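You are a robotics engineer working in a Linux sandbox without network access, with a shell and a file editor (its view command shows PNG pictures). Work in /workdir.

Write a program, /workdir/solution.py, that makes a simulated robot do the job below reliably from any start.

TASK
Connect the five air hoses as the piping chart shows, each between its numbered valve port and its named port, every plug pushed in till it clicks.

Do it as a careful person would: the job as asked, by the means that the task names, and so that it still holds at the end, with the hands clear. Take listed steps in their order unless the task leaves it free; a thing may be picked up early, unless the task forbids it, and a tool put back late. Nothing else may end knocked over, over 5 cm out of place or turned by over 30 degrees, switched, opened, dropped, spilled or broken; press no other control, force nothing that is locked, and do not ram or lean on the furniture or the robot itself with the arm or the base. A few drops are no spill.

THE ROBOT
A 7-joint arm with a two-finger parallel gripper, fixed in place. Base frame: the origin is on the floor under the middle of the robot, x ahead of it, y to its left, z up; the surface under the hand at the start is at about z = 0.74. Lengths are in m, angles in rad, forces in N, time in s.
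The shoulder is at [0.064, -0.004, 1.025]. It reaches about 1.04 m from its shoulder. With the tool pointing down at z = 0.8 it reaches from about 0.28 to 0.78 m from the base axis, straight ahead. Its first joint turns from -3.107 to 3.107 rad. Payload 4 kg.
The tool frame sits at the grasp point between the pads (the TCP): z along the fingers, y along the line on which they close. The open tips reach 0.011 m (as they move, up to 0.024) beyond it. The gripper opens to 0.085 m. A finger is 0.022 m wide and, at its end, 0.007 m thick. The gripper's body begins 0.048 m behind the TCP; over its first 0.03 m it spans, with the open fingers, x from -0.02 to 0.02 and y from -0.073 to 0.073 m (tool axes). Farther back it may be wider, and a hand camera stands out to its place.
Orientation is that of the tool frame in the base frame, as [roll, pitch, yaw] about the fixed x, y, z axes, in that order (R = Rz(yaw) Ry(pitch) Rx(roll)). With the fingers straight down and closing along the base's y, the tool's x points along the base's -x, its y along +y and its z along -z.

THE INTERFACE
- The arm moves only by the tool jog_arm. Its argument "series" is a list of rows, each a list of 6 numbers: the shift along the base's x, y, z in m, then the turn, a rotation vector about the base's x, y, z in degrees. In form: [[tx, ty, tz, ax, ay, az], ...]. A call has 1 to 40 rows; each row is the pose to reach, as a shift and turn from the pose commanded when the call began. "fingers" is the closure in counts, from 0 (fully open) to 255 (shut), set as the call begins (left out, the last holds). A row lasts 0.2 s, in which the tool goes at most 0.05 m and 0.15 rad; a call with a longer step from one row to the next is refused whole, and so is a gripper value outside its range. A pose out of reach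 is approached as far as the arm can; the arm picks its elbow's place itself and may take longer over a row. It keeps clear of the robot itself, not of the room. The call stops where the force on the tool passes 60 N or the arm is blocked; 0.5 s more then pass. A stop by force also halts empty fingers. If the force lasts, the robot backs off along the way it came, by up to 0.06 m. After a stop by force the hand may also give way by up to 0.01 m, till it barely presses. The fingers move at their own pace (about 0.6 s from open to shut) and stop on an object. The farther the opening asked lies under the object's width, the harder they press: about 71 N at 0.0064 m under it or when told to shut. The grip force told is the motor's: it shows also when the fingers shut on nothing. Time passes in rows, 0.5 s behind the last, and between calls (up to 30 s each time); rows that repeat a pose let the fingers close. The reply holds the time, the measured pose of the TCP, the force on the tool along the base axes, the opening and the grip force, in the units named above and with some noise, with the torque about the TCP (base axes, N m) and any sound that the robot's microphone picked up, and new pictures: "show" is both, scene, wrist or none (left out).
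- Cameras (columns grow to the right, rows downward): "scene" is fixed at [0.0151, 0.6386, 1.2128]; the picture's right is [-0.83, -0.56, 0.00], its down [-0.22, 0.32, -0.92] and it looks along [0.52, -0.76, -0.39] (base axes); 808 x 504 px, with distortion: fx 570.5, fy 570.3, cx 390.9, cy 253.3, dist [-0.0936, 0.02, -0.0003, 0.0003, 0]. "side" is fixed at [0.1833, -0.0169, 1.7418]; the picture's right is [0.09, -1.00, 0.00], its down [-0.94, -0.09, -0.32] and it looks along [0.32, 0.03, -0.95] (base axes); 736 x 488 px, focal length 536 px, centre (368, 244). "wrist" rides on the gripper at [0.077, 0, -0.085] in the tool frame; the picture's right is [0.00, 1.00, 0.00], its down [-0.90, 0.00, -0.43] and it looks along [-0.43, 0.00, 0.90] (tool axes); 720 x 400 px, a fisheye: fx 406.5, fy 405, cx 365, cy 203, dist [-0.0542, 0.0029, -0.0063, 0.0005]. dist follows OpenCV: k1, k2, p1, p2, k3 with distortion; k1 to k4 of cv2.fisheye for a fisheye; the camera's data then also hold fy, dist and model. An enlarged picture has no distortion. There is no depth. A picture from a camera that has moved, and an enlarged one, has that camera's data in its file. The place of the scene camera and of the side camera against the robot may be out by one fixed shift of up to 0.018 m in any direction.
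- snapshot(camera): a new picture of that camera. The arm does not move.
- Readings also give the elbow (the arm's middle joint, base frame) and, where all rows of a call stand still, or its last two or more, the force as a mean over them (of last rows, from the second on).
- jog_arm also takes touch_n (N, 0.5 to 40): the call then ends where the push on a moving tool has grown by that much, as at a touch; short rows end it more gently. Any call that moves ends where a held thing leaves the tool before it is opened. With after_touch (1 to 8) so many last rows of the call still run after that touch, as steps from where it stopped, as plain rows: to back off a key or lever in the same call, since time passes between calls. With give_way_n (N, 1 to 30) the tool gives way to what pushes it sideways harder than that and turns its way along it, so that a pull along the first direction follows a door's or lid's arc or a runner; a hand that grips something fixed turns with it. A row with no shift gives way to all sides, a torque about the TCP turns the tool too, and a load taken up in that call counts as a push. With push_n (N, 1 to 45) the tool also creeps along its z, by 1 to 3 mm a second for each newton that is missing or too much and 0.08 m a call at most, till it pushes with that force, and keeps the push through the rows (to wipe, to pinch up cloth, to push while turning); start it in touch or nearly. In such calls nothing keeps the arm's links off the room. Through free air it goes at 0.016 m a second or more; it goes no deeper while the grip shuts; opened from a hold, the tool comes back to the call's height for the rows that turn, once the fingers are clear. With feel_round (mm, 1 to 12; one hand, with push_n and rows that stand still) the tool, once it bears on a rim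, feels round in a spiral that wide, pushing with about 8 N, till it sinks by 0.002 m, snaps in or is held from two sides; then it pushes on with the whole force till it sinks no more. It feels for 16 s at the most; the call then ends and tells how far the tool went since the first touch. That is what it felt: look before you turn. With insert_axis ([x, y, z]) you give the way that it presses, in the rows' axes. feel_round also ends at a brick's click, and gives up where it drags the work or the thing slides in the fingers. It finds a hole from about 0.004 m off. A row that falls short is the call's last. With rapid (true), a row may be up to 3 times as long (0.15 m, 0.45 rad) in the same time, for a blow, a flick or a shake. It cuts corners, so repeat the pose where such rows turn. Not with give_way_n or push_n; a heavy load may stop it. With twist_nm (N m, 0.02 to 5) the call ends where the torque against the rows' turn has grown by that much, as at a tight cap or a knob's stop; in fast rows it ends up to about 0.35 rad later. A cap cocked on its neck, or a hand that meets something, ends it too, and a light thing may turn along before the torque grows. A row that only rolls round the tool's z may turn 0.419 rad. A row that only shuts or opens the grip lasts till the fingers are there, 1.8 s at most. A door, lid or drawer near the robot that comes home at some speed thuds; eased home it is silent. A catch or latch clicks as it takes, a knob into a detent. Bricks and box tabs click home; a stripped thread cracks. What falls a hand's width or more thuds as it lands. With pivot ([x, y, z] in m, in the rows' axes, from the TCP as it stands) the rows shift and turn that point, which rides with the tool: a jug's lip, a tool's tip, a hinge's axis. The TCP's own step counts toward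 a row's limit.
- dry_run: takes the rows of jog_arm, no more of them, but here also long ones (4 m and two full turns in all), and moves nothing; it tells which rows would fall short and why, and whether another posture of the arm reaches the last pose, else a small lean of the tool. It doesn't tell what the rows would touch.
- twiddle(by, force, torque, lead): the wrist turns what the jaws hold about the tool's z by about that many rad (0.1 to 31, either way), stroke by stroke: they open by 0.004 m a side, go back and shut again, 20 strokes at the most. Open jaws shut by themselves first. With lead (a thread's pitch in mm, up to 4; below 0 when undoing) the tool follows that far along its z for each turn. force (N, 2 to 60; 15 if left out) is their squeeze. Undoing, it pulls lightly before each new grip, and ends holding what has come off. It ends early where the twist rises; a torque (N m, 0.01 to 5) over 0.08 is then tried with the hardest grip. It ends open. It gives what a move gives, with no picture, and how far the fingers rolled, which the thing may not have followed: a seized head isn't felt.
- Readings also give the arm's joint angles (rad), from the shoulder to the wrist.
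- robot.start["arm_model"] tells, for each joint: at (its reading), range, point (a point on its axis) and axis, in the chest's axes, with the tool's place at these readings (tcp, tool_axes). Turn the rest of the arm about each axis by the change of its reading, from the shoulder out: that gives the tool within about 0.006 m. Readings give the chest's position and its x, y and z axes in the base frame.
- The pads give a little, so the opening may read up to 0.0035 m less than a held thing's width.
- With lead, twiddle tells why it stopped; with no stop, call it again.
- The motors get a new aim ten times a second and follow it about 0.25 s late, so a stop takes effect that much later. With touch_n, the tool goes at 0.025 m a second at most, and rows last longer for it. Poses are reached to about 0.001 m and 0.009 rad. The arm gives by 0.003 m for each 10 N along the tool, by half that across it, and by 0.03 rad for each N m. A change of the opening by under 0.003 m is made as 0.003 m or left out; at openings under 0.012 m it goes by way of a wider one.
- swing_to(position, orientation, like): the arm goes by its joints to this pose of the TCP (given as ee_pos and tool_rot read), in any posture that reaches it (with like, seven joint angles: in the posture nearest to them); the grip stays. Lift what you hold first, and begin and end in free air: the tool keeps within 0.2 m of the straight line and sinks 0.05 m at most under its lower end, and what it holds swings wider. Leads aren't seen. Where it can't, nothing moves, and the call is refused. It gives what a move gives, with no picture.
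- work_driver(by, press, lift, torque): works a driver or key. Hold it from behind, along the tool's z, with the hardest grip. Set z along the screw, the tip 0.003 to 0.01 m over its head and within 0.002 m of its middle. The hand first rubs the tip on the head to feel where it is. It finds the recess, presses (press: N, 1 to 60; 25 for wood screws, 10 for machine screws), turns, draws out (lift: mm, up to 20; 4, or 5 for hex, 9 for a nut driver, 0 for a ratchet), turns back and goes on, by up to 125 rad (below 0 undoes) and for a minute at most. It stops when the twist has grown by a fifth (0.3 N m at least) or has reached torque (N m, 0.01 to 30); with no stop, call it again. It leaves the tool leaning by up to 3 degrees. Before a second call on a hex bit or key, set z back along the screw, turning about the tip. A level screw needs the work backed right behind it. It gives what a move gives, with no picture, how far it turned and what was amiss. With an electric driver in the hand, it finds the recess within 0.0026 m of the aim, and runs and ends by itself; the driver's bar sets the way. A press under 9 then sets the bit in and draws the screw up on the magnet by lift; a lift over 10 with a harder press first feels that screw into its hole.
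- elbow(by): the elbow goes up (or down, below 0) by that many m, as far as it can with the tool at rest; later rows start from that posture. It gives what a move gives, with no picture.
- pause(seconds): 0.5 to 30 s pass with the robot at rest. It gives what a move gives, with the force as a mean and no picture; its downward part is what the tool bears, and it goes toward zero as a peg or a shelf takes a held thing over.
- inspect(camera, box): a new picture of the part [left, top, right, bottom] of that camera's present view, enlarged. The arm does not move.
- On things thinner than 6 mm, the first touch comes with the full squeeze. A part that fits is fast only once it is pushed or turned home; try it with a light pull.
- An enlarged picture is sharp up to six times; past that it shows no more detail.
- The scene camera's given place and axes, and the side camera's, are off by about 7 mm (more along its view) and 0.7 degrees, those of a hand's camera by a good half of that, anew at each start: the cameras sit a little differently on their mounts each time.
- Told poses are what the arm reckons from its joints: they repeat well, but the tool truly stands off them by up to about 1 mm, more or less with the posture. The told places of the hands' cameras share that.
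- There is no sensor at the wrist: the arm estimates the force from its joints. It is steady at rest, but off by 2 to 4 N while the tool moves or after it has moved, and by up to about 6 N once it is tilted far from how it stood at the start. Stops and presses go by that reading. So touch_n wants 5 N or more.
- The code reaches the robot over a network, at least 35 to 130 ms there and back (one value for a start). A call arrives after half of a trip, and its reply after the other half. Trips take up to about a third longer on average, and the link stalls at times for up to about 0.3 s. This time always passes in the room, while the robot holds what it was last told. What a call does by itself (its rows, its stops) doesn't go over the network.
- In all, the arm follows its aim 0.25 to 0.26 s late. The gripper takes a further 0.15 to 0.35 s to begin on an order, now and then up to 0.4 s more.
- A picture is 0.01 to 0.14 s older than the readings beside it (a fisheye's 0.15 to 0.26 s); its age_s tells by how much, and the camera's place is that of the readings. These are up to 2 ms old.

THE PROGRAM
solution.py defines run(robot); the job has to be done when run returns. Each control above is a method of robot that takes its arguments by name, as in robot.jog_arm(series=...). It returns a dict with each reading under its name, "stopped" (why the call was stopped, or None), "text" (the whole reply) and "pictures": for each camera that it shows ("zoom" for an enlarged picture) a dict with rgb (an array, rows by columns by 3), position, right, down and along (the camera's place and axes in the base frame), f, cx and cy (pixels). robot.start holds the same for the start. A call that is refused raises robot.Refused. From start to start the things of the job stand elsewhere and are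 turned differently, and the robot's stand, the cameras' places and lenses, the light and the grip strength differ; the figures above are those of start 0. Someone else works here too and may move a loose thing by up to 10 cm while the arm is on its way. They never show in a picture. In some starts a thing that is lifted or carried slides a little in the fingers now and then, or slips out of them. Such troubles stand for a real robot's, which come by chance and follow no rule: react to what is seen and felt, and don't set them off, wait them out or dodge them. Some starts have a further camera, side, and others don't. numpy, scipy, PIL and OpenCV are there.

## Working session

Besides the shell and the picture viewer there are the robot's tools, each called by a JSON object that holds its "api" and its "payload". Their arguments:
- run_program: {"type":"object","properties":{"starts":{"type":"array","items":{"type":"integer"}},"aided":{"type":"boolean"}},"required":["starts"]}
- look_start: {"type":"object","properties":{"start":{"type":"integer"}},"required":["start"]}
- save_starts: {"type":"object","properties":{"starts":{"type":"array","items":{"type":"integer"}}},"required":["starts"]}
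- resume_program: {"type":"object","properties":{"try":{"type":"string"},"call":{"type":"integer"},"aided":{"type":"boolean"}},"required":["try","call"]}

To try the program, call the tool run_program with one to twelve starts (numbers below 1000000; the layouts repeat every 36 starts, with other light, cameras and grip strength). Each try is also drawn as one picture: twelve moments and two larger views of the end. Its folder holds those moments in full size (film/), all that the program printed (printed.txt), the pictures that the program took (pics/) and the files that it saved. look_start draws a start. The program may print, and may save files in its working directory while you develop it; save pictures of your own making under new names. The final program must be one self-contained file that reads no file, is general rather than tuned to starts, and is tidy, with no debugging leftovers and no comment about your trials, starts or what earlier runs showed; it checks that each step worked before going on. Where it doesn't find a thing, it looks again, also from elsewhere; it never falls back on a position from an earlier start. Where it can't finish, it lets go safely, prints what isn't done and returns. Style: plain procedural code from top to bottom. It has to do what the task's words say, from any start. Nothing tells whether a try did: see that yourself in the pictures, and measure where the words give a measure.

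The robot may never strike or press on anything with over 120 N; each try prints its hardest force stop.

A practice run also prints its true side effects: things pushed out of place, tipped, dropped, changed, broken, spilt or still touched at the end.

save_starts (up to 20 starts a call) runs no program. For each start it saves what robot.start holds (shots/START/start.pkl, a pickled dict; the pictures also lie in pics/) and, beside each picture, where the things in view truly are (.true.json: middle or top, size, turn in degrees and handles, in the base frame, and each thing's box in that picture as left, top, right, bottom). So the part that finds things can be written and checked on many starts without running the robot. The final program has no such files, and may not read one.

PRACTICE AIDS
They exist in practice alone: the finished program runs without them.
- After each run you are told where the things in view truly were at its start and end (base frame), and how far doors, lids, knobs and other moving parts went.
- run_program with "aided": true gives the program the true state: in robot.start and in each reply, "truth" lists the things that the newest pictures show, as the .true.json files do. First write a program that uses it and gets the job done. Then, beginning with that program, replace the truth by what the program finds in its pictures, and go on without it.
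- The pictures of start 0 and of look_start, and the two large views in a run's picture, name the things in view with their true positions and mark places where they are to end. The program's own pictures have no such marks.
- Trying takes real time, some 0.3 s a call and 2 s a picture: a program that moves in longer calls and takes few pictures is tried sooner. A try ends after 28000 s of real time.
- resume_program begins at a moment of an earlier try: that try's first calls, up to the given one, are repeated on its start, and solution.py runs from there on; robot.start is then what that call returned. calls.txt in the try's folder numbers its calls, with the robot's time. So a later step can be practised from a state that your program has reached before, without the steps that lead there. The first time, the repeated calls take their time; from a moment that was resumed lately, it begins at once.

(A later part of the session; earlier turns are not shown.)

```bash
cd /workdir && cat src/c_chart.py src/d_hoses.py
```

```text
# ---------------------------------------------------------------- the chart

HUES = {"yellow": (36, 66), "blue": (200, 232), "red": (-18, 18), "green": (115, 155)}
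CHART_SETBACK = 0.18
LABEL_RISE = 0.022
LABEL_CELL = 0.0004


def hue_saturation_value(rgb):
    hue, saturation, value = cv2.split(cv2.cvtColor(rgb.astype(np.float32), cv2.COLOR_RGB2HSV))
    return (hue + 30) % 360 - 30, saturation, value


def label_patches(views, mouth):
    """The label over a port in grey, from the two views that show it best."""
    middle = mouth + FACE_SETBACK * AHEAD + LABEL_RISE * UP
    views = sorted((view for view in views if shows_face(view, middle)),
                   key=lambda view: np.linalg.norm(middle - view["origin"]) / unit(middle - view["origin"])[0]**2)
    return [face_on(view, middle, 0.041, 0.018, LABEL_CELL)[0].mean(2, dtype=np.float32) for view in views[:2]]


def bar_ends(sheet):
    """The left and right end of each coloured bar on the chart, from the top down."""
    grey = sheet.mean(2)
    hue, saturation, value = hue_saturation_value(sheet / np.median(sheet[grey >= np.percentile(grey, 90)], 0))
    bars = {}
    for colour, (low, high) in HUES.items():
        mask = (hue > low) & (hue < high) & (saturation > 0.42) & (value > 0.4)
        count, parts, stats, _ = cv2.connectedComponentsWithStats(cv2.morphologyEx(mask.astype(np.uint8), cv2.MORPH_CLOSE, np.ones((3, 35))))
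        long = [i for i in range(1, count) if stats[i, 2] > max(3 * stats[i, 3], 0.08 * sheet.shape[1])]
        if long:
            rows, columns = np.nonzero(parts == max(long, key=lambda i: stats[i, 4]))
            ends = np.percentile(columns, [0.2, 99.8])
            bars[colour] = np.c_[ends, np.polyval(np.polyfit(columns, rows, 1), ends)]
    return dict(sorted(bars.items(), key=lambda bar: bar[1][:, 1].mean()))


def chart_entry(sheet, to_sheet, row, left, right):
    """The ink, from 0 to 1, of a row's entry between these multiples of the bar's length, cropped."""
    places = np.dstack(np.meshgrid(np.arange(left, right, 0.004), row + np.linspace(-0.43, 0.43, 50)))
    grey = sample(sheet, cv2.perspectiveTransform(places, to_sheet)).mean(2, dtype=np.float32)
    ink = np.clip((np.percentile(grey, 80) - grey) / (np.percentile(grey, 80) - grey.min() + 1), 0, 1)
    rows, columns = (np.flatnonzero((ink > 0.6).sum(axis) >= 2) for axis in (1, 0))
    return ink[rows[0]:rows[-1] + 1, columns[0]:columns[-1] + 1] if len(rows) and len(columns) else ink


def likeness(ink, widths, patches):
    """How well an entry, stretched to one of these widths, matches a label, up to 1."""
    best = 0
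    for width, height in itertools.product(widths, (0.008, 0.0095, 0.011)):
        word = cv2.resize(ink, (int(width / LABEL_CELL), int(height / LABEL_CELL)), interpolation=cv2.INTER_AREA)
        word = cv2.GaussianBlur(np.pad(word, ((2, 2), (max((80 - word.shape[1]) // 2, 1),) * 2)), (0, 0), 1)
        best = max([best] + [cv2.matchTemplate(-patch, word, cv2.TM_CCOEFF_NORMED).max() for patch in patches])
    return best


def read_chart(view, labels):
    """For each colour its valve port and its named port, found by matching the chart's entries with the
    ports' labels. Gives None unless all of them match well."""
    sheet = face_on(view, CHART_SETBACK * AHEAD + (TABLE_Z + 0.18) * UP, 0.76, 0.36, 0.0007)[0]
    bars = bar_ends(sheet)
    if len(bars) < len(HUES):
        return None
    least, chart = 0.62, None
    for white_row in range(len(COLOURS)):
        colours = list(bars)[:white_row] + ["white"] + list(bars)[white_row:]
        corners = np.array([[end, colours.index(colour)] for colour in bars for end in (0, 1)], float)
        to_sheet = cv2.findHomography(corners, np.vstack(list(bars.values())))[0]
        scores = np.array([[likeness(ink, widths, patches) for patches in labels] for row in range(len(colours))
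                           for span, widths in (((-0.4, -0.06), (0.005, 0.007, 0.009)), ((1.06, 1.7), (0.031, 0.033, 0.035)))
                           for ink in [chart_entry(sheet, to_sheet, row, *span)]])
        entries, ports = linear_sum_assignment(-scores)
        if scores[entries, ports].min() > least:
            least, chart = scores[entries, ports].min(), dict(zip(colours, map(tuple, ports.reshape(-1, 2).tolist())))
    return chart


# ---------------------------------------------------------------- the hoses

NOTHING, UNSEEN = 5, 6
CELL = 0.002
GRID_X = np.arange(-0.38, 0.0001, CELL)
GRID_Y = np.arange(-0.54, 0.5401, CELL)
GRID_Z = TABLE_Z + np.arange(0.002, 0.07, 0.003)


def colour_labels(view):
    """For each pixel the number of its hose's colour, NOTHING on the bare table, UNSEEN where that is hidden."""
    height, width = view["rgb"].shape[:2]
    columns, rows = np.meshgrid(np.arange(width), np.arange(height))
    spots = on_plane(view, np.dstack([columns, rows]), TABLE_Z * UP, UP).reshape(height, width, 3)
    rgb = cv2.GaussianBlur(view["rgb"], (0, 0), 0.6)
    aside = np.abs(columns - view["cx"]) / width
    fingers = (rows > 0.6 * height) & (aside > 0.14) & ((aside < 0.34) | (rows > 0.78 * height))
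    table = np.median(rgb[(spots[..., 0] > -0.25) & (spots[..., 0] < 0) & (np.abs(spots[..., 1]) < 0.4) & ~fingers], 0)
    hue, saturation, value = hue_saturation_value(rgb / table)
    around = cv2.medianBlur(np.clip(50 * value, 0, 255).astype(np.uint8), 51) / 50
    labels = np.where(fingers | (around > 1.4), UNSEEN, NOTHING).astype(np.uint8)
    labels[(value > 1.85 * np.maximum(around, 0.7)) & (saturation < 0.3) & (around <= 1.4)] = COLOURS.index("white")
    for colour, (low, high) in HUES.items():
        labels[(hue > low) & (hue < high) & (saturation > 0.42) & (value > 0.6)] = COLOURS.index(colour)
    labels[(spots[..., 0] > FACE_SETBACK - 0.002) & (np.abs(spots[..., 1]) < 0.42)] = UNSEEN
    return labels


def carve_hoses(views, labels):
    """For each colour, the cells of the grid (z, x, y) that the views agree on."""
    filled = np.zeros((len(COLOURS), len(GRID_Z), len(GRID_X), len(GRID_Y)), bool)
    bare = [cv2.erode((label == NOTHING).astype(np.uint8), np.ones((3, 3))) for label in labels]
    for level, z in enumerate(GRID_Z):
        points = np.stack(np.broadcast_arrays(GRID_X[:, None], GRID_Y, z), -1)
        pixels = [project(view, points) for view in views]
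        seen = np.array([sample(label, at, UNSEEN, cv2.INTER_NEAREST) for label, at in zip(labels, pixels)])
        empty = np.any([sample(mask, at, 0, cv2.INTER_NEAREST) for mask, at in zip(bare, pixels)], 0)
        for number in range(len(COLOURS)):
            votes = (seen == number).sum(0)
            filled[number, level] = ~empty & (votes >= 2) & (2 * votes >= (seen != UNSEEN).sum(0))
    return filled


def plug_patterns():
    """A plug and the start of its hose from above, for each direction in steps of 5 degrees."""
    x, y = np.mgrid[-24:25, -24:25] * CELL
    for yaw in np.radians(np.arange(-180, 180, 5)):
        along, across = x * np.cos(yaw) + y * np.sin(yaw), np.abs(y * np.cos(yaw) - x * np.sin(yaw))
        body = np.clip(np.minimum(PLUG_HALF_BODY - np.abs(along), PLUG_RADIUS - across) / CELL + 0.5, 0, 1)
        rim = np.clip(np.minimum(0.02 - np.abs(along), 0.014 - across) / CELL + 0.5, 0, 1) * (1 - body)
        rim = rim * ((across > 0.004) | (np.abs(along) < PLUG_HALF_BODY))
        tail = (along > -0.046) & (along < -0.03) & (across < 0.009)
        nose = (along < 0.046) & (along > 0.03) & (across < 0.009)
        yield yaw, (body / body.sum() - rim / rim.sum()).astype(np.float32), (tail / tail.sum() - nose / nose.sum()).astype(np.float32)


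def find_plugs(filled, others):
    """What looks like a plug among the cells of one colour; others are the cells of other colours."""
    thick = ndimage.uniform_filter(filled.astype(np.float32), (3, 5, 5), mode="nearest")
    plugs = []
    for _ in range(6):
        level, row, column = np.unravel_index(thick.argmax(), thick.shape)
        if thick[level, row, column] < 0.6:
            break
        thick[:, max(row - 8, 0):row + 9, max(column - 8, 0):column + 9] = 0
        own, other = (np.pad(cells, ((0, 0), (32, 32), (32, 32)))[:, row:row + 65, column:column + 65] for cells in (filled, others))
        amount = ndimage.uniform_filter1d(own[:, 24:41, 24:41].sum((1, 2)).astype(float), 3, mode="nearest")
        ample = np.flatnonzero(amount > 0.8 * amount.max())
        z = max(GRID_Z[ample].mean(), TABLE_Z + PLUG_RADIUS)
        layer = own[np.abs(GRID_Z - z) < 0.005].mean(0).astype(np.float32)
        layer = np.maximum(layer, 0.5 * other[GRID_Z > z].any(0) * ndimage.binary_dilation(layer > 0.5, iterations=3), dtype=np.float32)
        best = None
        for yaw, shape, direction in plug_patterns():
            fit = cv2.matchTemplate(layer, shape, cv2.TM_CCORR)
            score = fit + 0.3 * cv2.matchTemplate(own.any(0).astype(np.float32), direction, cv2.TM_CCORR)
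            i, j = np.unravel_index(score.argmax(), score.shape)
            if best is None or score[i, j] > best["score"]:
                middle = np.array([GRID_X[row] + (i - 8) * CELL, GRID_Y[column] + (j - 8) * CELL, z])
                best = {"middle": middle, "yaw": yaw, "pitch": 0.0, "score": score[i, j], "fit": fit[i, j]}
        if best["fit"] > 0.55 and all(np.linalg.norm(best["middle"] - plug["middle"]) > 0.015 for plug in plugs):
            plugs.append(best)
    return plugs


def apparent_radius(views, depths, middle):
    """Half the width of the patch of colour round a point, in m, as most of the views show it."""
    radii = [sample(depth, project(view, middle[None, None]))[0, 0] * np.linalg.norm(middle - view["origin"]) / view["f"]
             for view, depth in zip(views, depths)]
    return np.median([radius for radius in radii if radius > 0] or [0])


def loose_plugs(job, views):
    """The plugs that are in no port, and the points of each hose."""
    labels = [colour_labels(view) for view in views]
    filled = carve_hoses(views, labels)
    plugs, hoses = [], {}
    for number, colour in enumerate(COLOURS):
        level, row, column = np.nonzero(filled[number])
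        hoses[colour] = np.c_[GRID_X[row], GRID_Y[column], GRID_Z[level]]
        for port in job["connected"]:
            filled[number][np.ix_(GRID_Z > TABLE_Z + 0.03, GRID_X > -0.045, np.abs(GRID_Y - job["ports"][port][1]) < 0.016)] = False
        depths = [cv2.distanceTransform((label == number).astype(np.uint8), cv2.DIST_L2, 5) for label in labels]
        found = find_plugs(filled[number], np.delete(filled, number, 0).any(0))
        for plug in found:
            plug["colour"] = colour
            plug["score"] += 100 * min(apparent_radius(views, depths, plug["middle"]), 0.007)
        plugs += sorted(found, key=lambda plug: -plug["score"])[:len(free_ports(job, colour))]
    return plugs, hoses


def free_ports(job, colour):
    return [port for port in job["chart"][colour] if port not in job["connected"]]


def look_over(job, nudge):
    """Pictures from above the hoses; nudge shifts the places from which they are taken."""
    places = [(-0.32, 0.32, 0.12), (-0.12, 0.17, -0.28), (-0.32, 0, 0.12), (-0.12, -0.17, -0.28), (-0.32, -0.32, 0.12)]
    if job["position"][1] < 0:
        places.reverse()
    return [view_of(job, picture_from(job, np.array([x + nudge[0], y + nudge[1], TABLE_Z + 0.43]), 0, lean, opening=FULL_OPENING))
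            for x, y, lean in places]


def survey(job):
    """The loose plugs and the hoses. Looks again from elsewhere while a plug is missing."""
    best = None
    for nudge in ((0, 0), (-0.1, 0.03), (0.03, -0.06), (-0.04, 0.1)):
        found = loose_plugs(job, look_over(job, nudge))
        best = found if best is None or len(found[0]) > len(best[0]) else best
        missing = len(job["ports"]) - len(job["connected"]) - len(best[0])
        if not missing or (best[0] and any(nudge)):
            break
    return best


# ---------------------------------------------------------------- one plug, closely

def plug_edges(eye):
    """Points on the edges that a plug shows to an eye in its own frame, and the edges' directions."""
    bevel = 0.001
    ring = PLUG_HALF_BODY - bevel
    normals = np.array([[0, np.cos(a), np.sin(a)] for a in np.arange(8) * np.pi / 4])
    corners = unit(normals + np.roll(normals, 1, 0)) / np.cos(np.pi / 8)
    facing = normals @ eye - PLUG_RADIUS > 0.15 * np.linalg.norm(eye)
    lines = []
    for i in range(8):
        corner, following = corners[i], corners[(i + 1) % 8]
        if facing[i] or facing[i - 1]:
            lines.append((PLUG_RADIUS * corner - ring * AHEAD, PLUG_RADIUS * corner + ring * AHEAD, 14))
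        if facing[i]:
            for along, radius, count in ((ring, PLUG_RADIUS, 12), (-ring, PLUG_RADIUS, 5), (-PLUG_HALF_BODY, PLUG_RADIUS - bevel, 5)):
                lines.append((radius * corner + along * AHEAD, radius * following + along * AHEAD, count))
    near = unit(eye * [0, 1, 1])
    side = np.cross(AHEAD, near)
    for sign in (-1, 1):
        lines.append((sign * STEM_RADIUS * side + 0.023 * AHEAD, sign * STEM_RADIUS * side + (PLUG_TIP - bevel) * AHEAD, 6))
        lines.append((sign * FERRULE_RADIUS * side - 0.015 * AHEAD, sign * FERRULE_RADIUS * side + (PLUG_TAIL + bevel) * AHEAD, 7))
    arc = np.array([np.cos(a) * near + np.sin(a) * side for a in np.linspace(-1.2, 1.2, 7)])
    for along, radius, count in ((PLUG_TIP - bevel, STEM_RADIUS, 3), (-PLUG_HALF_BODY, FERRULE_RADIUS, 2), (PLUG_TAIL + bevel, FERRULE_RADIUS, 1)):
        lines += [(radius * a + along * AHEAD, radius * b + along * AHEAD, count) for a, b in zip(arc, arc[1:])]
    points = [a + (b - a) * (k + 0.5) / count for a, b, count in lines for k in range(count)]
    return np.array(points), np.array([unit(b - a) for a, b, count in lines for _ in range(count)])


def edge_field(view, blur):
    """The edges of a picture as doubled-angle vectors whose length levels off at 1."""
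    light = cv2.GaussianBlur(np.log(view["rgb"].astype(np.float32) + 12), (0, 0), blur)
    dx, dy = (cv2.Sobel(light, cv2.CV_32F, *order, scale=blur / 8) for order in ((1, 0), (0, 1)))
    field = np.dstack([(dx**2 - dy**2).mean(2), (2 * dx * dy).mean(2)])
    strength = np.sqrt((dx**2 + dy**2).mean(2))[..., None] + 1e-6
    return (field / strength / (strength + 0.04)).astype(np.float32)


def fit_plug(view, middle, rotation, spread):
    """Fits a plug's edges to an enlarged picture. spread bounds the doubt in shift and turn, in its own axes.

    Gives its middle, its rotation and how well it fits, up to 1.
    """
    points, directions = plug_edges(rotation.inv().apply(view["origin"] - middle))
    pixel_size = np.linalg.norm(view["origin"] - middle) / view["f"]

    def scores(changes, field):
        turns = (rotation * Rotation.from_rotvec(changes[:, 3:])).as_matrix().transpose(0, 2, 1)
        world = points @ turns + (middle + rotation.apply(changes[:, :3]))[:, None]
        pixels = project(view, world)
        run = unit(project(view, world + 0.001 * directions @ turns) - pixels)
        found = sample(field, pixels)
        match = found[..., 0] * (run[..., 1]**2 - run[..., 0]**2) - found[..., 1] * 2 * run[..., 0] * run[..., 1]
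        return np.maximum(match, 0).mean(1) - 0.004 * ((changes / spread)**2).sum(1)

    dice = np.random.default_rng(0)
    tries = dice.normal(size=(4000, 6)) * spread
    for blur in (0.0006, 0.0004, 0.00025, 0.00014):
        field = edge_field(view, max(blur / pixel_size, 1))
        for _ in range(5):
            score = scores(tries, field)
            best = tries[np.argsort(-score)[:60]]
            tries = np.r_[best, best[dice.integers(20, size=700)] + 0.6 * dice.multivariate_normal(np.zeros(6), np.cov(best.T), 700)
                          + dice.normal(size=(700, 6)) * np.minimum(spread, blur * np.repeat([0.3, 20], 3))]
    return middle + rotation.apply(best[0, :3]), rotation * Rotation.from_rotvec(best[0, 3:]), score.max()
```

```bash
cd /workdir && cat src/e_plan.py src/z_debug.py
```

```text
# ---------------------------------------------------------------- room for the hand

SWEEP_RISE = 0.018
HANGING_HEIGHT = TABLE_Z + 0.026
MOST_YAW = 1.8


def hand_clearance(points, opening):
    """How far points in the tool's frame lie outside the hand, the space between its fingers included."""
    x, y, z = points[..., 0], np.abs(points[..., 1]), points[..., 2]
    outer = opening / 2 + np.interp(z, [-0.09, -0.025, -0.005, 0.005], [0.05, 0.033, 0.013, FINGER_THICKNESS])
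    half_width = np.interp(z, [-0.025, -0.005], [0.02, FINGER_HALF_WIDTH])
    parts = [np.max([np.abs(x) - half_width, y - outer, z - FINGER_REACH], 0),
             np.max([-0.06 - x, x, y - 0.018, z + 0.08], 0),
             np.max([-x, x - 0.097, y - 0.02, z + 0.085], 0),
             np.maximum(np.hypot(x, y) - 0.038, z + 0.1)]
    return np.min(parts, 0).min(-1, initial=1)


def finger_clearance(points, opening):
    """The same for the path of the fingertips alone, two stray points aside."""
    gaps = np.max([np.abs(points[..., 0]) - FINGER_HALF_WIDTH, np.abs(points[..., 1]) - opening / 2 - FINGER_THICKNESS,
                   points[..., 2] - FINGER_REACH], 0)
    return np.sort(np.concatenate([gaps, np.ones(gaps.shape[:-1] + (3,))], -1))[..., 2]


def tube_points(mouth, stations):
    """Rings round a port's axis; stations are pairs of x and radius."""
    ring = np.array([[0, np.cos(a), np.sin(a)] for a in np.arange(10) * np.pi / 5])
    return np.vstack([mouth + x * AHEAD + radius * ring for x, radius in stations])


def plugged_points(mouth):
    """A plug in its port."""
    return tube_points(mouth, [(x, 0.0087 if x > -0.03 else FERRULE_RADIUS) for x in np.arange(0, -0.04, -0.006)])


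def rigid_points(job):
    """Points on the fixture's front, its collars and the plugs in its ports."""
    across = np.arange(-0.4, 0.4, 0.005)
    wall = [(FACE_SETBACK - 0.003, y, TABLE_Z + z) for y in across for z in np.arange(0, 0.116, 0.006)]
    wall += [(0.026, y, TABLE_Z + z) for y in across for z in np.arange(0.116, 0.153, 0.006)]
    collars = [tube_points(mouth, [(0, 0.009), (0.005, 0.012)]) for mouth in job["ports"]]
    return np.vstack([wall] + collars + [plugged_points(job["ports"][port]) for port in job["connected"]])


def hose_points(hoses, plug):
    """The points of these hoses but for the plug itself and the stretch just behind it."""
    kept = []
    for colour, points in hoses.items():
        along, across, above = Rotation.from_euler("z", -plug["yaw"]).apply(points - plug["middle"]).T
        own = (np.abs(across) < 0.014) & (along < 0.035) & (along > -0.05) & (above < 0.026)
        speck = (np.abs(across) < 0.006) & (along < 0.032) & (along > -0.026) & (above < 0.008)
        kept.append(points[~(own if colour == plug["colour"] else speck)])
    return np.vstack(kept)


def grip_on(middle, yaw, radius, lean, opening):
    """The grip whose fingertips reach down to the foot of a round thing."""
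    rotation = tool_rotation(yaw, lean)
    floor = max(middle[2] - radius - 0.002, TABLE_Z)
    height = floor + 0.0007 + FINGER_REACH * np.cos(lean) + FINGER_HALF_WIDTH * np.sin(abs(lean))
    position = middle - (height - middle[2]) / np.cos(lean) * rotation.apply(UP)
    return {"middle": middle, "position": position, "rotation": rotation, "yaw": yaw, "lean": lean, "opening": opening,
            "slides": np.zeros((1, 3)), "astride": False}


def within_reach(job, grip):
    """Whether the elbow folds far enough for a grip."""
    start = job["robot"].start
    wrist = job["origin"] + job["turn"].apply(grip["position"] - WRIST_TO_TCP * grip["rotation"].apply(UP))
    return np.linalg.norm(wrist - start["chest position"] - start["arm_model"]["point"][1]) > LEAST_WRIST_REACH


def rate_grip(grip, rigid, soft):
    """Adds to a grip its cost, over 2 if something is in the way, and the way in for the fingers.

    They come down to one side and sweep hanging hoses away, and then slide back along the plug and push off what
    lies on it. A grip that is astride may leave a hanging hose between them.
    """
    to_tool, opening = grip["rotation"].inv(), grip["opening"]
    rigid, soft = (points[np.linalg.norm((points - grip["position"])[:, :2], axis=1) < reach] for points, reach in ((rigid, 0.13), (soft, 0.12)))
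    high = soft[:, 2] > max(HANGING_HEIGHT, grip["position"][2])
    slack = (soft[:, 0] < -0.055) & (not grip["astride"])
    rigid, soft = to_tool.apply(rigid - grip["position"]), to_tool.apply(soft - grip["position"])
    between = grip["astride"] & (np.abs(soft[:, 1]) < opening / 2 - 0.001)
    lying, hanging, stiff = soft[~high], soft[high & slack], soft[high & ~slack & ~between]

    def cost_at(shifts, hoses):
        return (np.interp(hand_clearance(rigid - shifts[:, None], opening), [-0.02, 0.001, 0.002, 0.006], [30, 10, 0.5, 0])
                + np.interp(finger_clearance(np.r_[hoses, stiff] - shifts[:, None], opening), [-0.008, -0.002, 0.001, 0.005], [5, 2, 0.4, 0]))

    slides, sides = to_tool.apply(grip["slides"]), np.zeros((1, 3))
    costs = np.maximum(cost_at(slides, lying), cost_at(sides, lying[:0])) + np.interp(np.linalg.norm(slides, axis=1), [0, 0.02, 0.06], [0, 0.7, 1.2])
    entry = slides[costs.argmin()] - SWEEP_RISE * UP
    if costs.min() < 6 and finger_clearance(hanging - entry, opening) < 0.003:
        sides = np.r_[sides, [reach * heading(yaw) for reach in (0.012, 0.024, 0.036) for yaw in np.arange(8) * np.pi / 4]]
    sweeps = cost_at(entry + to_tool.apply(sides), hanging) + np.interp(np.linalg.norm(sides, axis=1), [0, 0.012, 0.036], [0, 0.4, 1])
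    return dict(grip, cost=grip["cost"] + costs.min() + sweeps.min(), slide=grip["slides"][costs.argmin()], side=sides[sweeps.argmin()])


def plug_grips(plug):
    """The ways to take a plug so that it can be pushed in, each with a cost for how it departs from the best."""
    axis = heading(plug["yaw"])
    leans = {0.3: 0, 0.45: 0.08, 0.15: 0.3, 0.05: 0.6}
    for lean, twist, setback, opening in itertools.product(leans, (0, -0.2, 0.2), (0.003, 0.007, 0.011), (0.024, 0.021)):
        grip = grip_on(plug["middle"] - setback * axis, plug["yaw"] + twist, PLUG_RADIUS,
                       np.clip(lean + plug["pitch"], 0, 0.55), opening + 0.022 * abs(twist))
        yield dict(grip, cost=leans[lean] + 1.5 * abs(twist) + 25 * (setback - 0.003) + 40 * (0.024 - opening),
                   slides=np.outer([0, 0.02, 0.04, 0.06], axis))


def follow_hose(plug, points):
    """Places along the hose behind a plug, each with its direction towards the plug and its distance from it."""
    way = -heading(plug["yaw"])
    place = plug["middle"] - PLUG_TAIL * way - 0.003 * UP
    points = points[points[:, 2] < plug["middle"][2] + 0.008]
    for distance in np.arange(0.03, 0.1, 0.008):
        ahead = place + 0.008 * way
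        near = points[(np.linalg.norm((points - ahead)[:, :2], axis=1) < 0.008) & (np.abs(points[:, 2] - ahead[2]) < 0.008)] - ahead
        if len(near) >= 5:
            ahead = ahead + near.mean(0) - way * (near.mean(0) @ way)
            way = unit((0.016 * way + ahead - place) * [1, 1, 0])
            yield ahead, yaw_of(-way), distance
        place = ahead


def best_grip(job, grips, rigid, soft, whim=0.0):
    """The cheapest of these grips; whim mixes chance into their costs."""
    best = {"cost": np.inf}
    for grip in sorted((dict(grip, cost=grip["cost"] + whim * job["dice"].random()) for grip in grips), key=lambda grip: grip["cost"]):
        if grip["cost"] < best["cost"] and within_reach(job, grip):
            best = min(best, rate_grip(grip, rigid, soft), key=lambda grip: grip["cost"])
    return best


def best_plug_grip(job, plug, hoses):
    return best_grip(job, plug_grips(plug), rigid_points(job), hose_points(hoses, plug))


def best_drag_grip(job, plug, hoses):
    """The best grip for drawing a plug along the table: on any part of it, or on the hose just behind it."""
    def grips(place, yaw, radius, opening, cost):
        yaw = yaw if abs(yaw) < MOST_YAW else wrap(yaw + np.pi)
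        for lean, twist in itertools.product((0.1, -0.15, 0.35, 0.6), (0, -0.3, 0.3, -0.55, 0.55)):
            yield dict(grip_on(place, yaw + twist, radius, lean, opening + 0.022 * abs(twist)), cost=cost + 0.5 * abs(lean - 0.1) + abs(twist))

    rigid, whim = rigid_points(job), 0.4 * plug["failures"]
    on_plug = [dict(grip, astride=astride) for setback in (0, -0.016, 0.016, 0.026, 0.034)
               for opening, astride, cost in ((0.024, False, 0), (0.026, True, 0.5), (0.04, True, 0.7))
               for grip in grips(plug["middle"] - setback * heading(plug["yaw"]), plug["yaw"], PLUG_RADIUS, opening, cost + 15 * abs(setback))]
    best = [best_grip(job, on_plug, rigid, hose_points(hoses, plug), whim)]
    for place, yaw, distance in follow_hose(plug, hoses[plug["colour"]]):
        soft = np.vstack([points[np.linalg.norm(np.cross(points - place, heading(yaw)), axis=1) > 0.007] if colour == plug["colour"] else points
                          for colour, points in hoses.items()])
        if distance > 0.036:
            best.append(best_grip(job, grips(place, yaw, HOSE_RADIUS, 0.018, 0.4 + 15 * distance), rigid, soft, whim))
    return min(best, key=lambda grip: grip["cost"])


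# ---------------------------------------------------------------- the order of the work

def hose_course(start, start_yaw, end, end_yaw):
    """Points along the course that a hose is likely to take between the middles of its two plugs."""
    part = np.linspace(0, 1, 120)[:, None]
    start, end = start + PLUG_TAIL * heading(start_yaw), end + PLUG_TAIL * heading(end_yaw)
    for reach in np.arange(0.02, 0.4, 0.01):
        inner = start - reach * heading(start_yaw), end - reach * heading(end_yaw)
        inner = 0.8 * inner[0] + 0.2 * inner[1], 0.2 * inner[0] + 0.8 * inner[1]
        points = (1 - part)**3 * start + 3 * part * (1 - part) * ((1 - part) * inner[0] + part * inner[1]) + part**3 * end
        run = np.r_[0, np.linalg.norm(np.diff(points, axis=0), axis=1).cumsum()]
        if run[-1] > HOSE_LENGTH - 0.03:
            break
    floor = TABLE_Z + HOSE_RADIUS
    points[:, 2] = floor + sum((z - floor) * np.interp(far, [0.02, 0.19], [1, 0]) for z, far in ((start[2], run), (end[2], run[-1] - run)))
    return points


def hindrance(plug, points, doubt):
    """How much hose at these points, known to within doubt, hinders the grip on a plug."""
    along, across, above = Rotation.from_euler("z", -plug["yaw"]).apply(points - plug["middle"]).T
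    gaps = np.maximum(np.abs(along + 0.005 + 0.3 * above) - FINGER_HALF_WIDTH, np.abs(across) - 0.018)
    costs = np.where(points[:, 2] > HANGING_HEIGHT, 1.2, 2.2) * np.interp(gaps, [-0.003, 0.003 + doubt], [1, 0])
    return np.sort(np.r_[costs, 0, 0, 0])[-3]


def crowding(plug, mouth):
    """How much a plug in this port hinders the grip on a loose one."""
    if np.linalg.norm(plug["middle"] - mouth) > 0.15:
        return 0
    grips = [grip_on(plug["middle"] - 0.009 * heading(plug["yaw"]), plug["yaw"], PLUG_RADIUS, lean, 0.022) for lean in (0.3, 0.45)]
    room = max(hand_clearance(grip["rotation"].inv().apply(plugged_points(mouth) - grip["position"]), 0.022) for grip in grips)
    return np.interp(room, [0, 0.004, 0.02], [5, 1.5, 0])


def crosses(first, second):
    """Whether two hoses touch or cross, as seen from above."""
    masks = [ndimage.binary_dilation(np.histogram2d(*points[:, :2].T, bins=(GRID_X[::2], GRID_Y[::2]))[0] > 2) for points in (first, second)]
    return (masks[0] & masks[1]).sum() > 20


def next_step(job, plugs, hoses):
    """The plug and port to begin with, so that no hose gets twisted, is left half done or is dragged under the
    ports by another, and few come to lie in the way of later grips.

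    A state gives for each of these plugs its port, or None while it is loose.
    """
    crossing = {pair: crosses(*(hoses[colour] for colour in pair)) for pair in itertools.permutations(COLOURS, 2)}

    def end_of(index, port):
        return (plugs[index]["middle"], plugs[index]["yaw"]) if port is None else (job["ports"][port] - PLUG_HALF_BODY * AHEAD, 0)

    @functools.cache
    def hose_cost(index, colour, places):
        plug = plugs[index]
        moved = [port for _, port in places if port is not None]
        loose = [plugs[other] for other, port in places if port is None and colour != plug["colour"]]
        earlier = [port for port in job["chart"][colour] if port in job["connected"]]
        cost = 0.8 * bool(loose and moved + earlier)
        if loose and crossing[plug["colour"], colour]:
            cost += 6 * max(-0.05 - plug["middle"][0], 0) * sum(other["middle"][0] > -0.11 for other in loose)
        if not moved:
            return cost + hindrance(plug, hose_points({colour: hoses[colour]}, plug), 0)
        ends = [end_of(*place) for place in places] + [end_of(None, port) for port in earlier]
        course = hose_points({colour: hose_course(*ends[0], *ends[-1])}, plug)
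        return cost + hindrance(plug, course, 0.025) + sum(crowding(plug, job["ports"][port]) for port in moved)

    @functools.cache
    def way_cost(index, port, places):
        plug, side = plugs[index], job["ports"][port][1]
        cost = 4 * (side - plug["middle"][1])**2
        for other, other_port in places:
            if other != index:
                on_left = np.sign(np.cross(heading(plug["yaw"]) + heading(plugs[other]["yaw"]), plug["middle"] - plugs[other]["middle"])[2])
                cost += np.interp(on_left * (side - end_of(other, other_port)[0][1]), [-0.02, 0.04], [4, 0])
        return cost

    @functools.cache
    def cheapest(state):
        places = {colour: tuple((i, port) for i, port in enumerate(state) if plugs[i]["colour"] == colour) for colour in COLOURS}
        options = []
        for index, plug in enumerate(plugs):
            if state[index] is None:
                cost = sum(hose_cost(index, colour, places[colour]) for colour in COLOURS)
                if set(state) == {None}:
                    cost += 0.3 * cost + 0.7 * plug["failures"]
                for port in set(free_ports(job, plug["colour"])) - set(state):
                    rest = cheapest(state[:index] + (port,) + state[index + 1:])[0]
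                    options.append((cost + way_cost(index, port, places[plug["colour"]]) + rest, index, port))
        return min(options, default=(0, None, None))

    _, index, port = cheapest((None,) * len(plugs))
    return plugs[index], port


def roomy_shift(job, plug, hoses):
    """A shift along the table to where a plug has more room, by choice backwards and through no other hose."""
    points = np.vstack([points[points[:, 2] > TABLE_Z + 0.02] if colour == plug["colour"] else points for colour, points in hoses.items()])
    anchors = [job["ports"][port] for port in job["chart"][plug["colour"]] if port in job["connected"]]
    options = []
    for distance, turn in itertools.product((0.04, 0.06, 0.08, 0.1, 0.13), np.arange(16) * np.pi / 8):
        shift = distance * heading(plug["yaw"] + turn)
        x, y, _ = middle = plug["middle"] + shift
        outside = max(x + 0.085, -0.14 - x, abs(y) - 0.42, 0, *(np.linalg.norm(middle - anchor) - 0.3 for anchor in anchors))
        along, across, _ = Rotation.from_euler("z", -yaw_of(shift)).apply(points - plug["middle"]).T
        blocked = ((along > 0.025) & (along < distance + 0.015) & (np.abs(across) < 0.006)).sum() > 5
        cost = 1.5 * blocked + 0.7 * hindrance(dict(plug, middle=middle), points, 0.015)
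        options.append((cost + 200 * outside + 0.4 * np.cos(turn) + 6 * distance + 10 * abs(shift[1]) + 0.3 * (1 + plug["failures"]) * job["dice"].random(), shift))
    return min(options, key=lambda option: option[0])[1]


# ======== DEBUG
import pickle as _pk, time as _tm
np.set_printoptions(precision=1, suppress=True, linewidth=220)
_LOG = open("log.txt", "w")
_D = {"steps": [], "fits": []}
_J = {}
def _p(*a):
    print(*a, file=_LOG, flush=True)
def _mm(v):
    return np.round(np.asarray(v) * 1000, 1)
def _hook(name, after):
    f = globals()[name]
    def g(*a, **k):
        r = f(*a, **k)
        after(r, *a, **k)
        return r
    globals()[name] = g
def _jpg(v):
    return dict(v, rgb=cv2.imencode(".png", v["rgb"])[1])
def _plain(job):
    return {k: (list(v) if k == "connected" else v) for k, v in job.items() if k not in ("robot", "reply")}
def _a(r, job, views):
    _J["job"] = job
    _D["steps"].append(dict(job=_plain(job), views=[_jpg(v) for v in views], plugs=r[0], hoses={c: p.astype(np.float32) for c, p in r[1].items()}, truth=job["reply"].get("truth")))
    _p("\n== step", len(_D["steps"]) - 1, "t", job["reply"]["time_s"], "calls", _J.get("n"), " ".join("%s(%d,%d,%d %d° %.1f)" % (p["colour"][0], *(p["middle"] * 1000 - [0, 0, 740]), np.degrees(p["yaw"]), p["score"]) for p in r[0]))
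_hook("loose_plugs", _a)
def _a(r, job, *a, **k):
    _D["steps"][-1]["choice"] = r
    _p("choice", r[0]["colour"], _mm(r[0]["middle"]), "port", r[1], "failures", r[0]["failures"])
_hook("next_step", _a)
_hook("look_closely", lambda r, job, plug: _p("close", None if r is None else (_mm(r["middle"] - plug["middle"]), np.degrees([r["yaw"] - plug["yaw"], r["pitch"]]))))
def _a(r, view, middle, rotation, spread):
    _D["fits"].append((len(_D["steps"]) - 1, _jpg(view), middle, rotation, r))
    _p("  fit %.2f" % r[2], _mm(rotation.inv().apply(r[0] - middle)), np.degrees((rotation.inv() * r[1]).as_rotvec()))
_hook("fit_plug", _a)
_hook("grasp", lambda r, job, grip: _p("grasp", r, "cost %.2f lean %.2f open %.3f" % (grip["cost"], grip["lean"], grip["opening"]), "side", _mm(grip["side"]), "slide", _mm(grip["slide"]), "w", job["width"], "dz", _mm(job["position"] - grip["position"])))
_hook("line_up", lambda r, job, held, port, roll: _p("lined", "w", job["width"], None if r is None else (_mm(r[0]["middle"]), round(float(np.degrees(r[0]["lean"])), 1), "bore", _mm(r[1] - job["ports"][port])), "q", job["reply"]["joint angles"]))
_hook("best_plug_grip", lambda r, *a: _p("  gripcost %.2f" % r["cost"]))
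_hook("best_drag_grip", lambda r, job, plug, hoses: _p("DRAW", "%.2f" % r["cost"], "middle" in r and (_mm(Rotation.from_euler("z", -plug["yaw"]).apply(r["middle"] - plug["middle"])), "astride", r["astride"], "twist %.2f" % (r["yaw"] - plug["yaw"]))))
_hook("read_chart", lambda r, view, labels: (_p("chart", r), _D.setdefault("charts", []).append((_jpg(view), labels))))
_hook("is_seated", lambda r, job, port: _p("SEATED", port, r))
_hook("roomy_shift", lambda r, *a: _p("  shift", _mm(r)))
_hook("strongest_roll", lambda r, *a: _p("ROLL", r))
def _a(r, view, guess, reach, least=0.72):
    if least < 0.7:
        _p("  bore", None if r is None else _mm(r - guess))
_hook("find_bore", _a)
_push = push_home
def push_home(job, held, mouth, roll):
    _J["trace"] = []
    r = _push(job, held, mouth, roll)
    tr = _J.pop("trace")
    f0 = tr[1][1]
    q = job["reply"]["joint angles"]
    _p("push", r, "max %.0f" % max((f0 - f)[0] for p, f, R in tr[1:]), "cap %.0f" % (8.3 / 0.335 / np.cos(held["lean"]) / max(abs(np.cos(q[6])), abs(np.sin(q[6]) * np.sin(q[5])))), " ".join("%.1f:%d,%d,%d" % ((p + R.apply(held["middle"]))[0] * 1000 + PLUG_TIP * 1000, *(f - f0)) for p, f, R in tr[1:]), "lat", _mm(held_middle(job, held) - mouth)[1:])
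    return r
def _a(r, job, *a, **k):
    _J["n"] = _J.get("n", 0) + 1
    if "trace" in _J:
        _J["trace"].append((job["position"], job["force"], job["rotation"]))
    if r["stopped"] or r.get("heard") not in (None, "snap"):
        _p("  !", str(r["stopped"])[:60], r.get("heard"), _mm(job["position"]), job["force"])
_hook("jog", _a)
def _snap(job, name):
    cv2.imwrite("s%02d_%s.jpg" % (len(_D["steps"]) - 1, name), job["robot"].snapshot(camera="wrist")["pictures"]["wrist"]["rgb"][::-1, ::-1, ::-1])
_draw = draw_out
def draw_out(job, plug, hoses):
    _J["drag"] = True
    _draw(job, plug, hoses)
    _J["drag"] = False
_hook("grasp", lambda r, job, grip: (_J.get("drag") or not r or not holds_plug(job) or grip["cost"] > 1) and _snap(job, "a"))
_let = let_go
def let_go(job, opening):
    if _J.get("drag"):
        _snap(job, "b")
        _p("  dragged to", _mm(job["position"]), "w", job["width"], job["force"])
    _let(job, opening)
    if _J.get("drag"):
        _snap(job, "c")
_run = run
def run(robot):
    t = _tm.process_time()
    try:
        _run(robot)
    finally:
        _p("cpu", _tm.process_time() - t)
        print("rounds", sum("choice" in s for s in _D["steps"]), "surveys", len(_D["steps"]))
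        _D["last"] = _J["job"]["reply"].get("truth") if "job" in _J else None
        _pk.dump(_D, open("dump.pkl", "wb"))
```

```bash
cd /workdir && cat src/f_work.py
```

```text
# ---------------------------------------------------------------- handling a plug

CARRY_HEIGHT = TABLE_Z + 0.085
STANDOFF = 0.018
GRIP_COST_LIMITS = (2.8, 2.8, 0, 2.8, 6, 0)  # by the number of failures at the same place
MOST_ROUNDS = 36


def holds_plug(job):
    return abs(job["width"] - 2 * PLUG_RADIUS) < 0.003


def within_yaw(yaw):
    return np.clip(yaw, -MOST_YAW, MOST_YAW)


def look_closely(job, plug):
    """Hovers over a plug and measures it anew. Gives None if it isn't there."""
    middle, yaw = plug["middle"], plug["yaw"]
    spread = np.array([0.003, 0.003, 0.002, 0.15, 0.07, 0.08])
    hover = np.array([min(middle[0], -0.06), middle[1], max(middle[2] + 0.08, TABLE_Z + 0.115)])
    move(job, hover + 0.04 * UP, tool_rotation(within_yaw(yaw), 0.2), opening=FULL_OPENING)
    fits = []
    for turn, lean in ((0, 0.2), (0.6 if yaw < 0 else -0.6, 0)):
        move(job, hover, tool_rotation(within_yaw(yaw + turn), lean))
        view = enlarge(job, middle, 70)
        for start, widening in ((yaw, 1), (yaw, 2.5), (yaw + np.pi, 1.5)):
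            fits.append((*fit_plug(view, middle, Rotation.from_euler("z", start), widening * spread), view["origin"]))
            if fits[-1][2] > 0.48:
                break
        if fits[-1][2] > 0.48:
            break
    middle, rotation, score, eye = max(fits, key=lambda fit: fit[2])
    if score < 0.35:
        return None
    rise = max(middle[2] - 0.0015, TABLE_Z + PLUG_RADIUS) - middle[2]
    axis = rotation.apply(AHEAD)
    return dict(plug, middle=middle + (middle - eye) * rise / (middle - eye)[2], yaw=yaw_of(axis), pitch=np.arcsin(axis[2]))


def grasp(job, grip):
    """Comes down to a grip by its way in and shuts the fingers, unless something is in the way."""
    position, rotation, fingers = grip["position"], grip["rotation"], grip["rotation"].apply(UP)
    entry = position + grip["slide"]
    above = entry + grip["side"] - 0.07 * fingers
    move(job, above + 0.04 * UP, rotation, opening=grip["opening"])
    move(job, above, rotation)
    stops = [entry + grip["side"] - SWEEP_RISE * fingers]
    if grip["side"].any():
        stops.append(entry - SWEEP_RISE * fingers)
    if grip["slide"].any():
        stops += [entry + 0.0015 * UP, position + 0.0015 * UP]
    if not all(move(job, stop, rotation, step=0.005, touch_n=10) for stop in stops):
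        return False
    if not move(job, position, rotation, step=0.005, touch_n=8):
        if np.linalg.norm(job["position"] - position) > 0.005:
            return False
        move(job, job["position"] + 0.001 * UP)
    set_fingers(job, 0)
    return True


def let_go(job, opening):
    """Opens the fingers and draws them out along their length, then up. Slackens a hose that hangs on them."""
    set_fingers(job, opening)
    start = job["position"]
    for _ in range(4):
        drawn = start - max(CARRY_HEIGHT + 0.025 - start[2], 0.02) * job["rotation"].apply(UP)
        for place in (drawn, drawn + 0.08 * UP):
            move(job, place, step=0.01, touch_n=10)
            if job["reply"]["stopped"]:
                break
        else:
            return
        start = np.r_[start[:2] + 0.025 * unit(job["force"][:2] + 1e-6), start[2] + 0.01]
        move(job, start, step=0.01, touch_n=20)


def draw_out(job, plug, hoses):
    """Draws a plug that can't be taken to a better place, and turns it towards the ports."""
    grip = best_drag_grip(job, plug, hoses)
    if grip["cost"] > 9:
        return
    yaw = within_yaw(grip["yaw"] + np.clip(plug["yaw"], -0.6, 0.6) - plug["yaw"])
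    rotation = tool_rotation(yaw, min(grip["lean"], 0.2))
    if grasp(job, grip) and HOSE_RADIUS < job["width"] < 3 * PLUG_RADIUS:
        start = job["position"] + 0.004 * UP
        end = plug["middle"] + roomy_shift(job, plug, hoses) + Rotation.from_euler("z", yaw - grip["yaw"]).apply(grip["middle"] - plug["middle"])
        end += (rotation * grip["rotation"].inv()).apply(start - grip["middle"]) + 0.045 * max(grip["lean"] - 0.2, 0) * UP
        for place, turned in ((start + min(-0.05 - plug["middle"][0], 0) * AHEAD, None), (end, rotation)):
            move(job, place, turned, step=0.005, touch_n=7)
            if job["reply"]["stopped"]:
                move(job, job["position"] + 0.3 * (start - job["position"]), step=0.005, touch_n=15)
                break
    let_go(job, 0.024)


def held_middle(job, held):
    return job["position"] + job["rotation"].apply(held["middle"])


def place_held(job, held, middle, roll=0.0, **options):
    """Moves the held plug to this place, level and facing the ports."""
    rotation = Rotation.from_euler("x", roll) * tool_rotation(0, held["lean"])
    return move(job, middle - rotation.apply(held["middle"]), rotation, **options)


def lift(job, held):
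    """Draws the held plug out from under the collars and lifts it over all hoses."""
    middle = held_middle(job, held)
    back = min(-0.012 - PLUG_TIP - middle[0], 0) * AHEAD
    return (move(job, job["position"] + back + 0.005 * UP * (middle[2] < HANGING_HEIGHT), step=0.01)
            and move(job, job["position"] + (CARRY_HEIGHT - middle[2]) * UP, step=0.02, touch_n=12))


def measure_held(job, held, view):
    """The held plug's middle in the tool's frame and the tool's lean against it, as the picture shows them, or None."""
    expected = job["rotation"] * tool_rotation(0, held["lean"]).inv()
    for spread in ([0.003, 0.001, 0.002, 0.03, 0.08, 0.02], [0.007, 0.001, 0.004, 0.1, 0.25, 0.04]):
        middle, rotation, score = fit_plug(view, held_middle(job, held), expected, np.array(spread))
        if score > 0.42:
            axis = (job["rotation"].inv() * rotation).apply(AHEAD)
            return {"middle": job["rotation"].inv().apply(middle - job["position"]), "lean": np.arctan2(axis[2], -axis[0])}
    return None


def fit_to_push(held):
    """Whether the plug sits in the fingers so that the hand stays clear of the fixture."""
    corner = tool_rotation(0, held["lean"]).apply([-FINGER_HALF_WIDTH, 0, FINGER_REACH] - held["middle"])
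    return corner[0] < PLUG_HALF_BODY + 0.003 and -0.05 < held["lean"] < 0.75


def strongest_roll(job, held, middle, most):
    """The roll about the plug's axis at which the wrist's weak joints share the push best."""
    strains = {}
    for roll in most * np.array([0, 0.5, 1, -0.5, -1]):
        if place_held(job, held, middle, roll):
            bend, spin = job["reply"]["joint angles"][5:]
            strains[roll] = max(abs(np.cos(spin)), abs(np.sin(spin) * np.sin(bend)), 0.5) + 0.05 * abs(roll)
    return min(strains, key=strains.get, default=0)


def line_up(job, held, port, roll):
    """Brings the plug before its port and measures both. Gives the plug's pose in the hand and the mouth, or None."""
    mouth = job["ports"][port]
    for _ in range(4):
        place_held(job, held, mouth - (PLUG_TIP + STANDOFF) * AHEAD, roll, step=0.015)
        if not holds_plug(job):
            return None
        view = enlarge(job, held_middle(job, held) + 0.015 * AHEAD, 80)
        before, held = held, measure_held(job, held, view)
        if held is None or not fit_to_push(held):
            return None
        bore = find_bore(view, job["ports"][port], 0.005, least=0.6)
        mouth = mouth if bore is None else bore
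        if bore is not None and abs(held["lean"] - before["lean"]) < 0.05 and np.linalg.norm(held["middle"] - before["middle"]) < 0.005:
            break
    return held, mouth


def push_home(job, held, mouth, roll):
    """Pushes the lined-up plug in till it clicks, and takes the load off. Tells whether it clicked.

    The arm gives under the push, so each step also rights the tool and yields to what presses from the side.
    """
    for gap in (0.007, 0.003):
        place_held(job, held, mouth - (PLUG_TIP + gap) * AHEAD, roll, step=0.004)
    start, upright, rest = job["position"], job["rotation"], job["force"]
    fingers = upright.apply(UP)
    step, sent, pushes = np.r_[0.002 * AHEAD, 0, 0, 0], np.zeros(6), [0] * 3
    for _ in range(30):
        before = job["position"]
        rows = np.outer([0.5, 1, 1, 1], step)
        reply = jog(job, rows[:, :3], rows[:, 3:])
        sent += step
        load, depth = job["force"] - rest, held_middle(job, held)[0] + PLUG_TIP
        pushes.append(-load[0])
        clicked = depth > 0.01 and any(sound in str(reply.get("heard")) for sound in ("snap", "click"))
        stalled = pushes[-1] > 22 and pushes[-1] < pushes[-4] + 2
        if clicked or stalled or reply["stopped"] or np.linalg.norm(job["force"]) > 54 or (depth < 0.003 and pushes[-1] > 18):
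            break
        lag = (step[0] - job["position"][0] + before[0]) * (depth > 0.004)
        aside = np.clip(0.00015 * (load - np.clip(load, -2, 2)), -0.0008, 0.0008) - lag * np.tan(held["lean"]) * fingers
        advance = 0.002 if depth < 0.006 or pushes[-1] > 42 else 0.003
        step = np.r_[advance, aside[1:], 0.7 * (upright * job["rotation"].inv()).as_rotvec()]
    if not reply["stopped"]:
        rows = np.outer([0.3, 0.6, 0.9, 1, 1], np.r_[job["position"] - start + 0.0005 * AHEAD, 0, 0, 0] - sent)
        jog(job, rows[:, :3], rows[:, 3:])
    return clicked


def insert(job, held, port):
    """Carries the held plug to its port and pushes it in, with a stronger posture after a push in vain."""
    before_port = job["ports"][port] - (PLUG_TIP + STANDOFF + 0.005) * AHEAD
    if not (lift(job, held) and place_held(job, held, np.r_[before_port[:2], CARRY_HEIGHT], step=0.025, touch_n=14)):
        return False
    for most_roll in (0, 0.4, 0.6):
        roll = strongest_roll(job, held, before_port, most_roll) if most_roll else 0
        lined_up = line_up(job, held, port, roll)
        if lined_up is None:
            return False
        held, mouth = lined_up
        if push_home(job, held, mouth, roll):
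            return True
        place_held(job, held, mouth - (PLUG_TIP + STANDOFF) * AHEAD, roll, step=0.004)
    return False


def set_down(job, held, plug, hoses):
    """Lays the held plug on the table where it has room."""
    middle = held_middle(job, held)
    place = np.r_[middle[:2], TABLE_Z + PLUG_RADIUS + 0.002]
    place += roomy_shift(job, dict(plug, middle=place, yaw=0), hoses)
    place_held(job, held, np.r_[middle[0] - 0.01, middle[1], CARRY_HEIGHT], step=0.02)
    place_held(job, held, np.r_[place[:2], CARRY_HEIGHT], step=0.02)
    place_held(job, held, place, step=0.005, touch_n=8)


def connect(job, plug, hoses, port):
    """Takes a plug to its port, or else draws it to where it can be taken. Tells whether it is in."""
    measured = look_closely(job, plug)
    if measured is None and not plug["failures"]:
        return False
    plug = measured or plug
    grip = best_plug_grip(job, plug, hoses)
    if measured is None or abs(plug["yaw"]) > MOST_YAW or grip["cost"] > GRIP_COST_LIMITS[plug["failures"] % len(GRIP_COST_LIMITS)]:
        draw_out(job, plug, hoses)
        return False
    inserted = False
    if grasp(job, grip) and holds_plug(job):
        held = {"middle": job["rotation"].inv().apply(plug["middle"] - job["position"]) * [1, 0, 1], "lean": grip["lean"] - plug["pitch"]}
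        inserted = insert(job, held, port)
        if not inserted and holds_plug(job):
            set_down(job, held, plug, hoses)
    let_go(job, 0.028)
    return inserted


def is_seated(job, port):
    """Whether a look from above shows a plug fully home in this port."""
    middle = job["ports"][port] - PLUG_HALF_BODY * AHEAD
    for yaw, lean in ((0, 0.1), (0.5, 0.2), (-0.5, 0.2)):
        move(job, middle + 0.11 * UP - 0.035 * AHEAD, tool_rotation(yaw, lean), opening=FULL_OPENING)
        found, _, score = fit_plug(enlarge(job, middle, 60), middle, Rotation.identity(), np.array([0.004, 0.0007, 0.0005, 0.4, 0.02, 0.02]))
        if score > 0.35 and found[0] > middle[0] - 0.0012:
            return True
    return False


# ---------------------------------------------------------------- the job

def study_fixture(job):
    """Finds the ports and reads the chart, looking again from elsewhere where that fails. Tells whether it worked."""
    if not (find_bench(job) or find_bench(job)):
        return False
    for nudge in (0, 0.03, -0.04):
        job["ports"], pictures = find_ports(job, nudge)
        if job["ports"] is None:
            continue
        labels = [label_patches([view_of(job, picture) for picture in pictures], mouth) for mouth in job["ports"]]
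        for side, lean in ((0, 0.66), (0.06, 0.76), (-0.06, 0.56)):
            job["chart"] = read_chart(view_of(job, picture_from(job, np.array([-0.15, side + nudge, TABLE_Z + 0.41]), 0, lean)), labels)
            if job["chart"]:
                return True
    return False


def connect_hoses(job):
    """Connects plug after plug until all are seen to be home, or nothing more can be done."""
    failed = []
    for _ in range(MOST_ROUNDS):
        plugs, hoses = survey(job)
        for plug in plugs:
            plug["failures"] = sum(np.linalg.norm(plug["middle"] - place) < 0.015 for place in failed)
        if not plugs:
            return
        plug, port = next_step(job, plugs, hoses)
        if connect(job, plug, hoses, port):
            job["connected"].append(port)
        else:
            failed.append(plug["middle"])
        if len(job["connected"]) == len(job["ports"]):
            job["connected"] = [port for port in sorted(job["connected"]) if is_seated(job, port)]
            if len(job["connected"]) == len(job["ports"]):
                return


def run(robot):
    job = {"robot": robot, "origin": np.zeros(3), "turn": Rotation.identity(), "mount": np.zeros(6),
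           "chart": None, "connected": [], "dice": np.random.default_rng(0)}
    take_readings(job, robot.start)
    try:
        take_working_posture(job)
        if study_fixture(job):
            connect_hoses(job)
    except robot.Refused as refusal:
        print("The robot refused a move:", refusal)
        let_go(job, 0.028)
    move(job, job["position"] * [1, 1, 0] + (TABLE_Z + 0.3) * UP)
    if job["chart"] is None:
        print("Not done: no hose is connected, for the ports or the chart could not be made out.")
        return
    open_ends = [f"{colour} hose at its {kind} port" for colour, ports in job["chart"].items()
                 for kind, port in zip(("valve", "named"), ports) if port not in job["connected"]]
    print("Not done: " + ", ".join(open_ends) if open_ends else "All five hoses are connected.")
```

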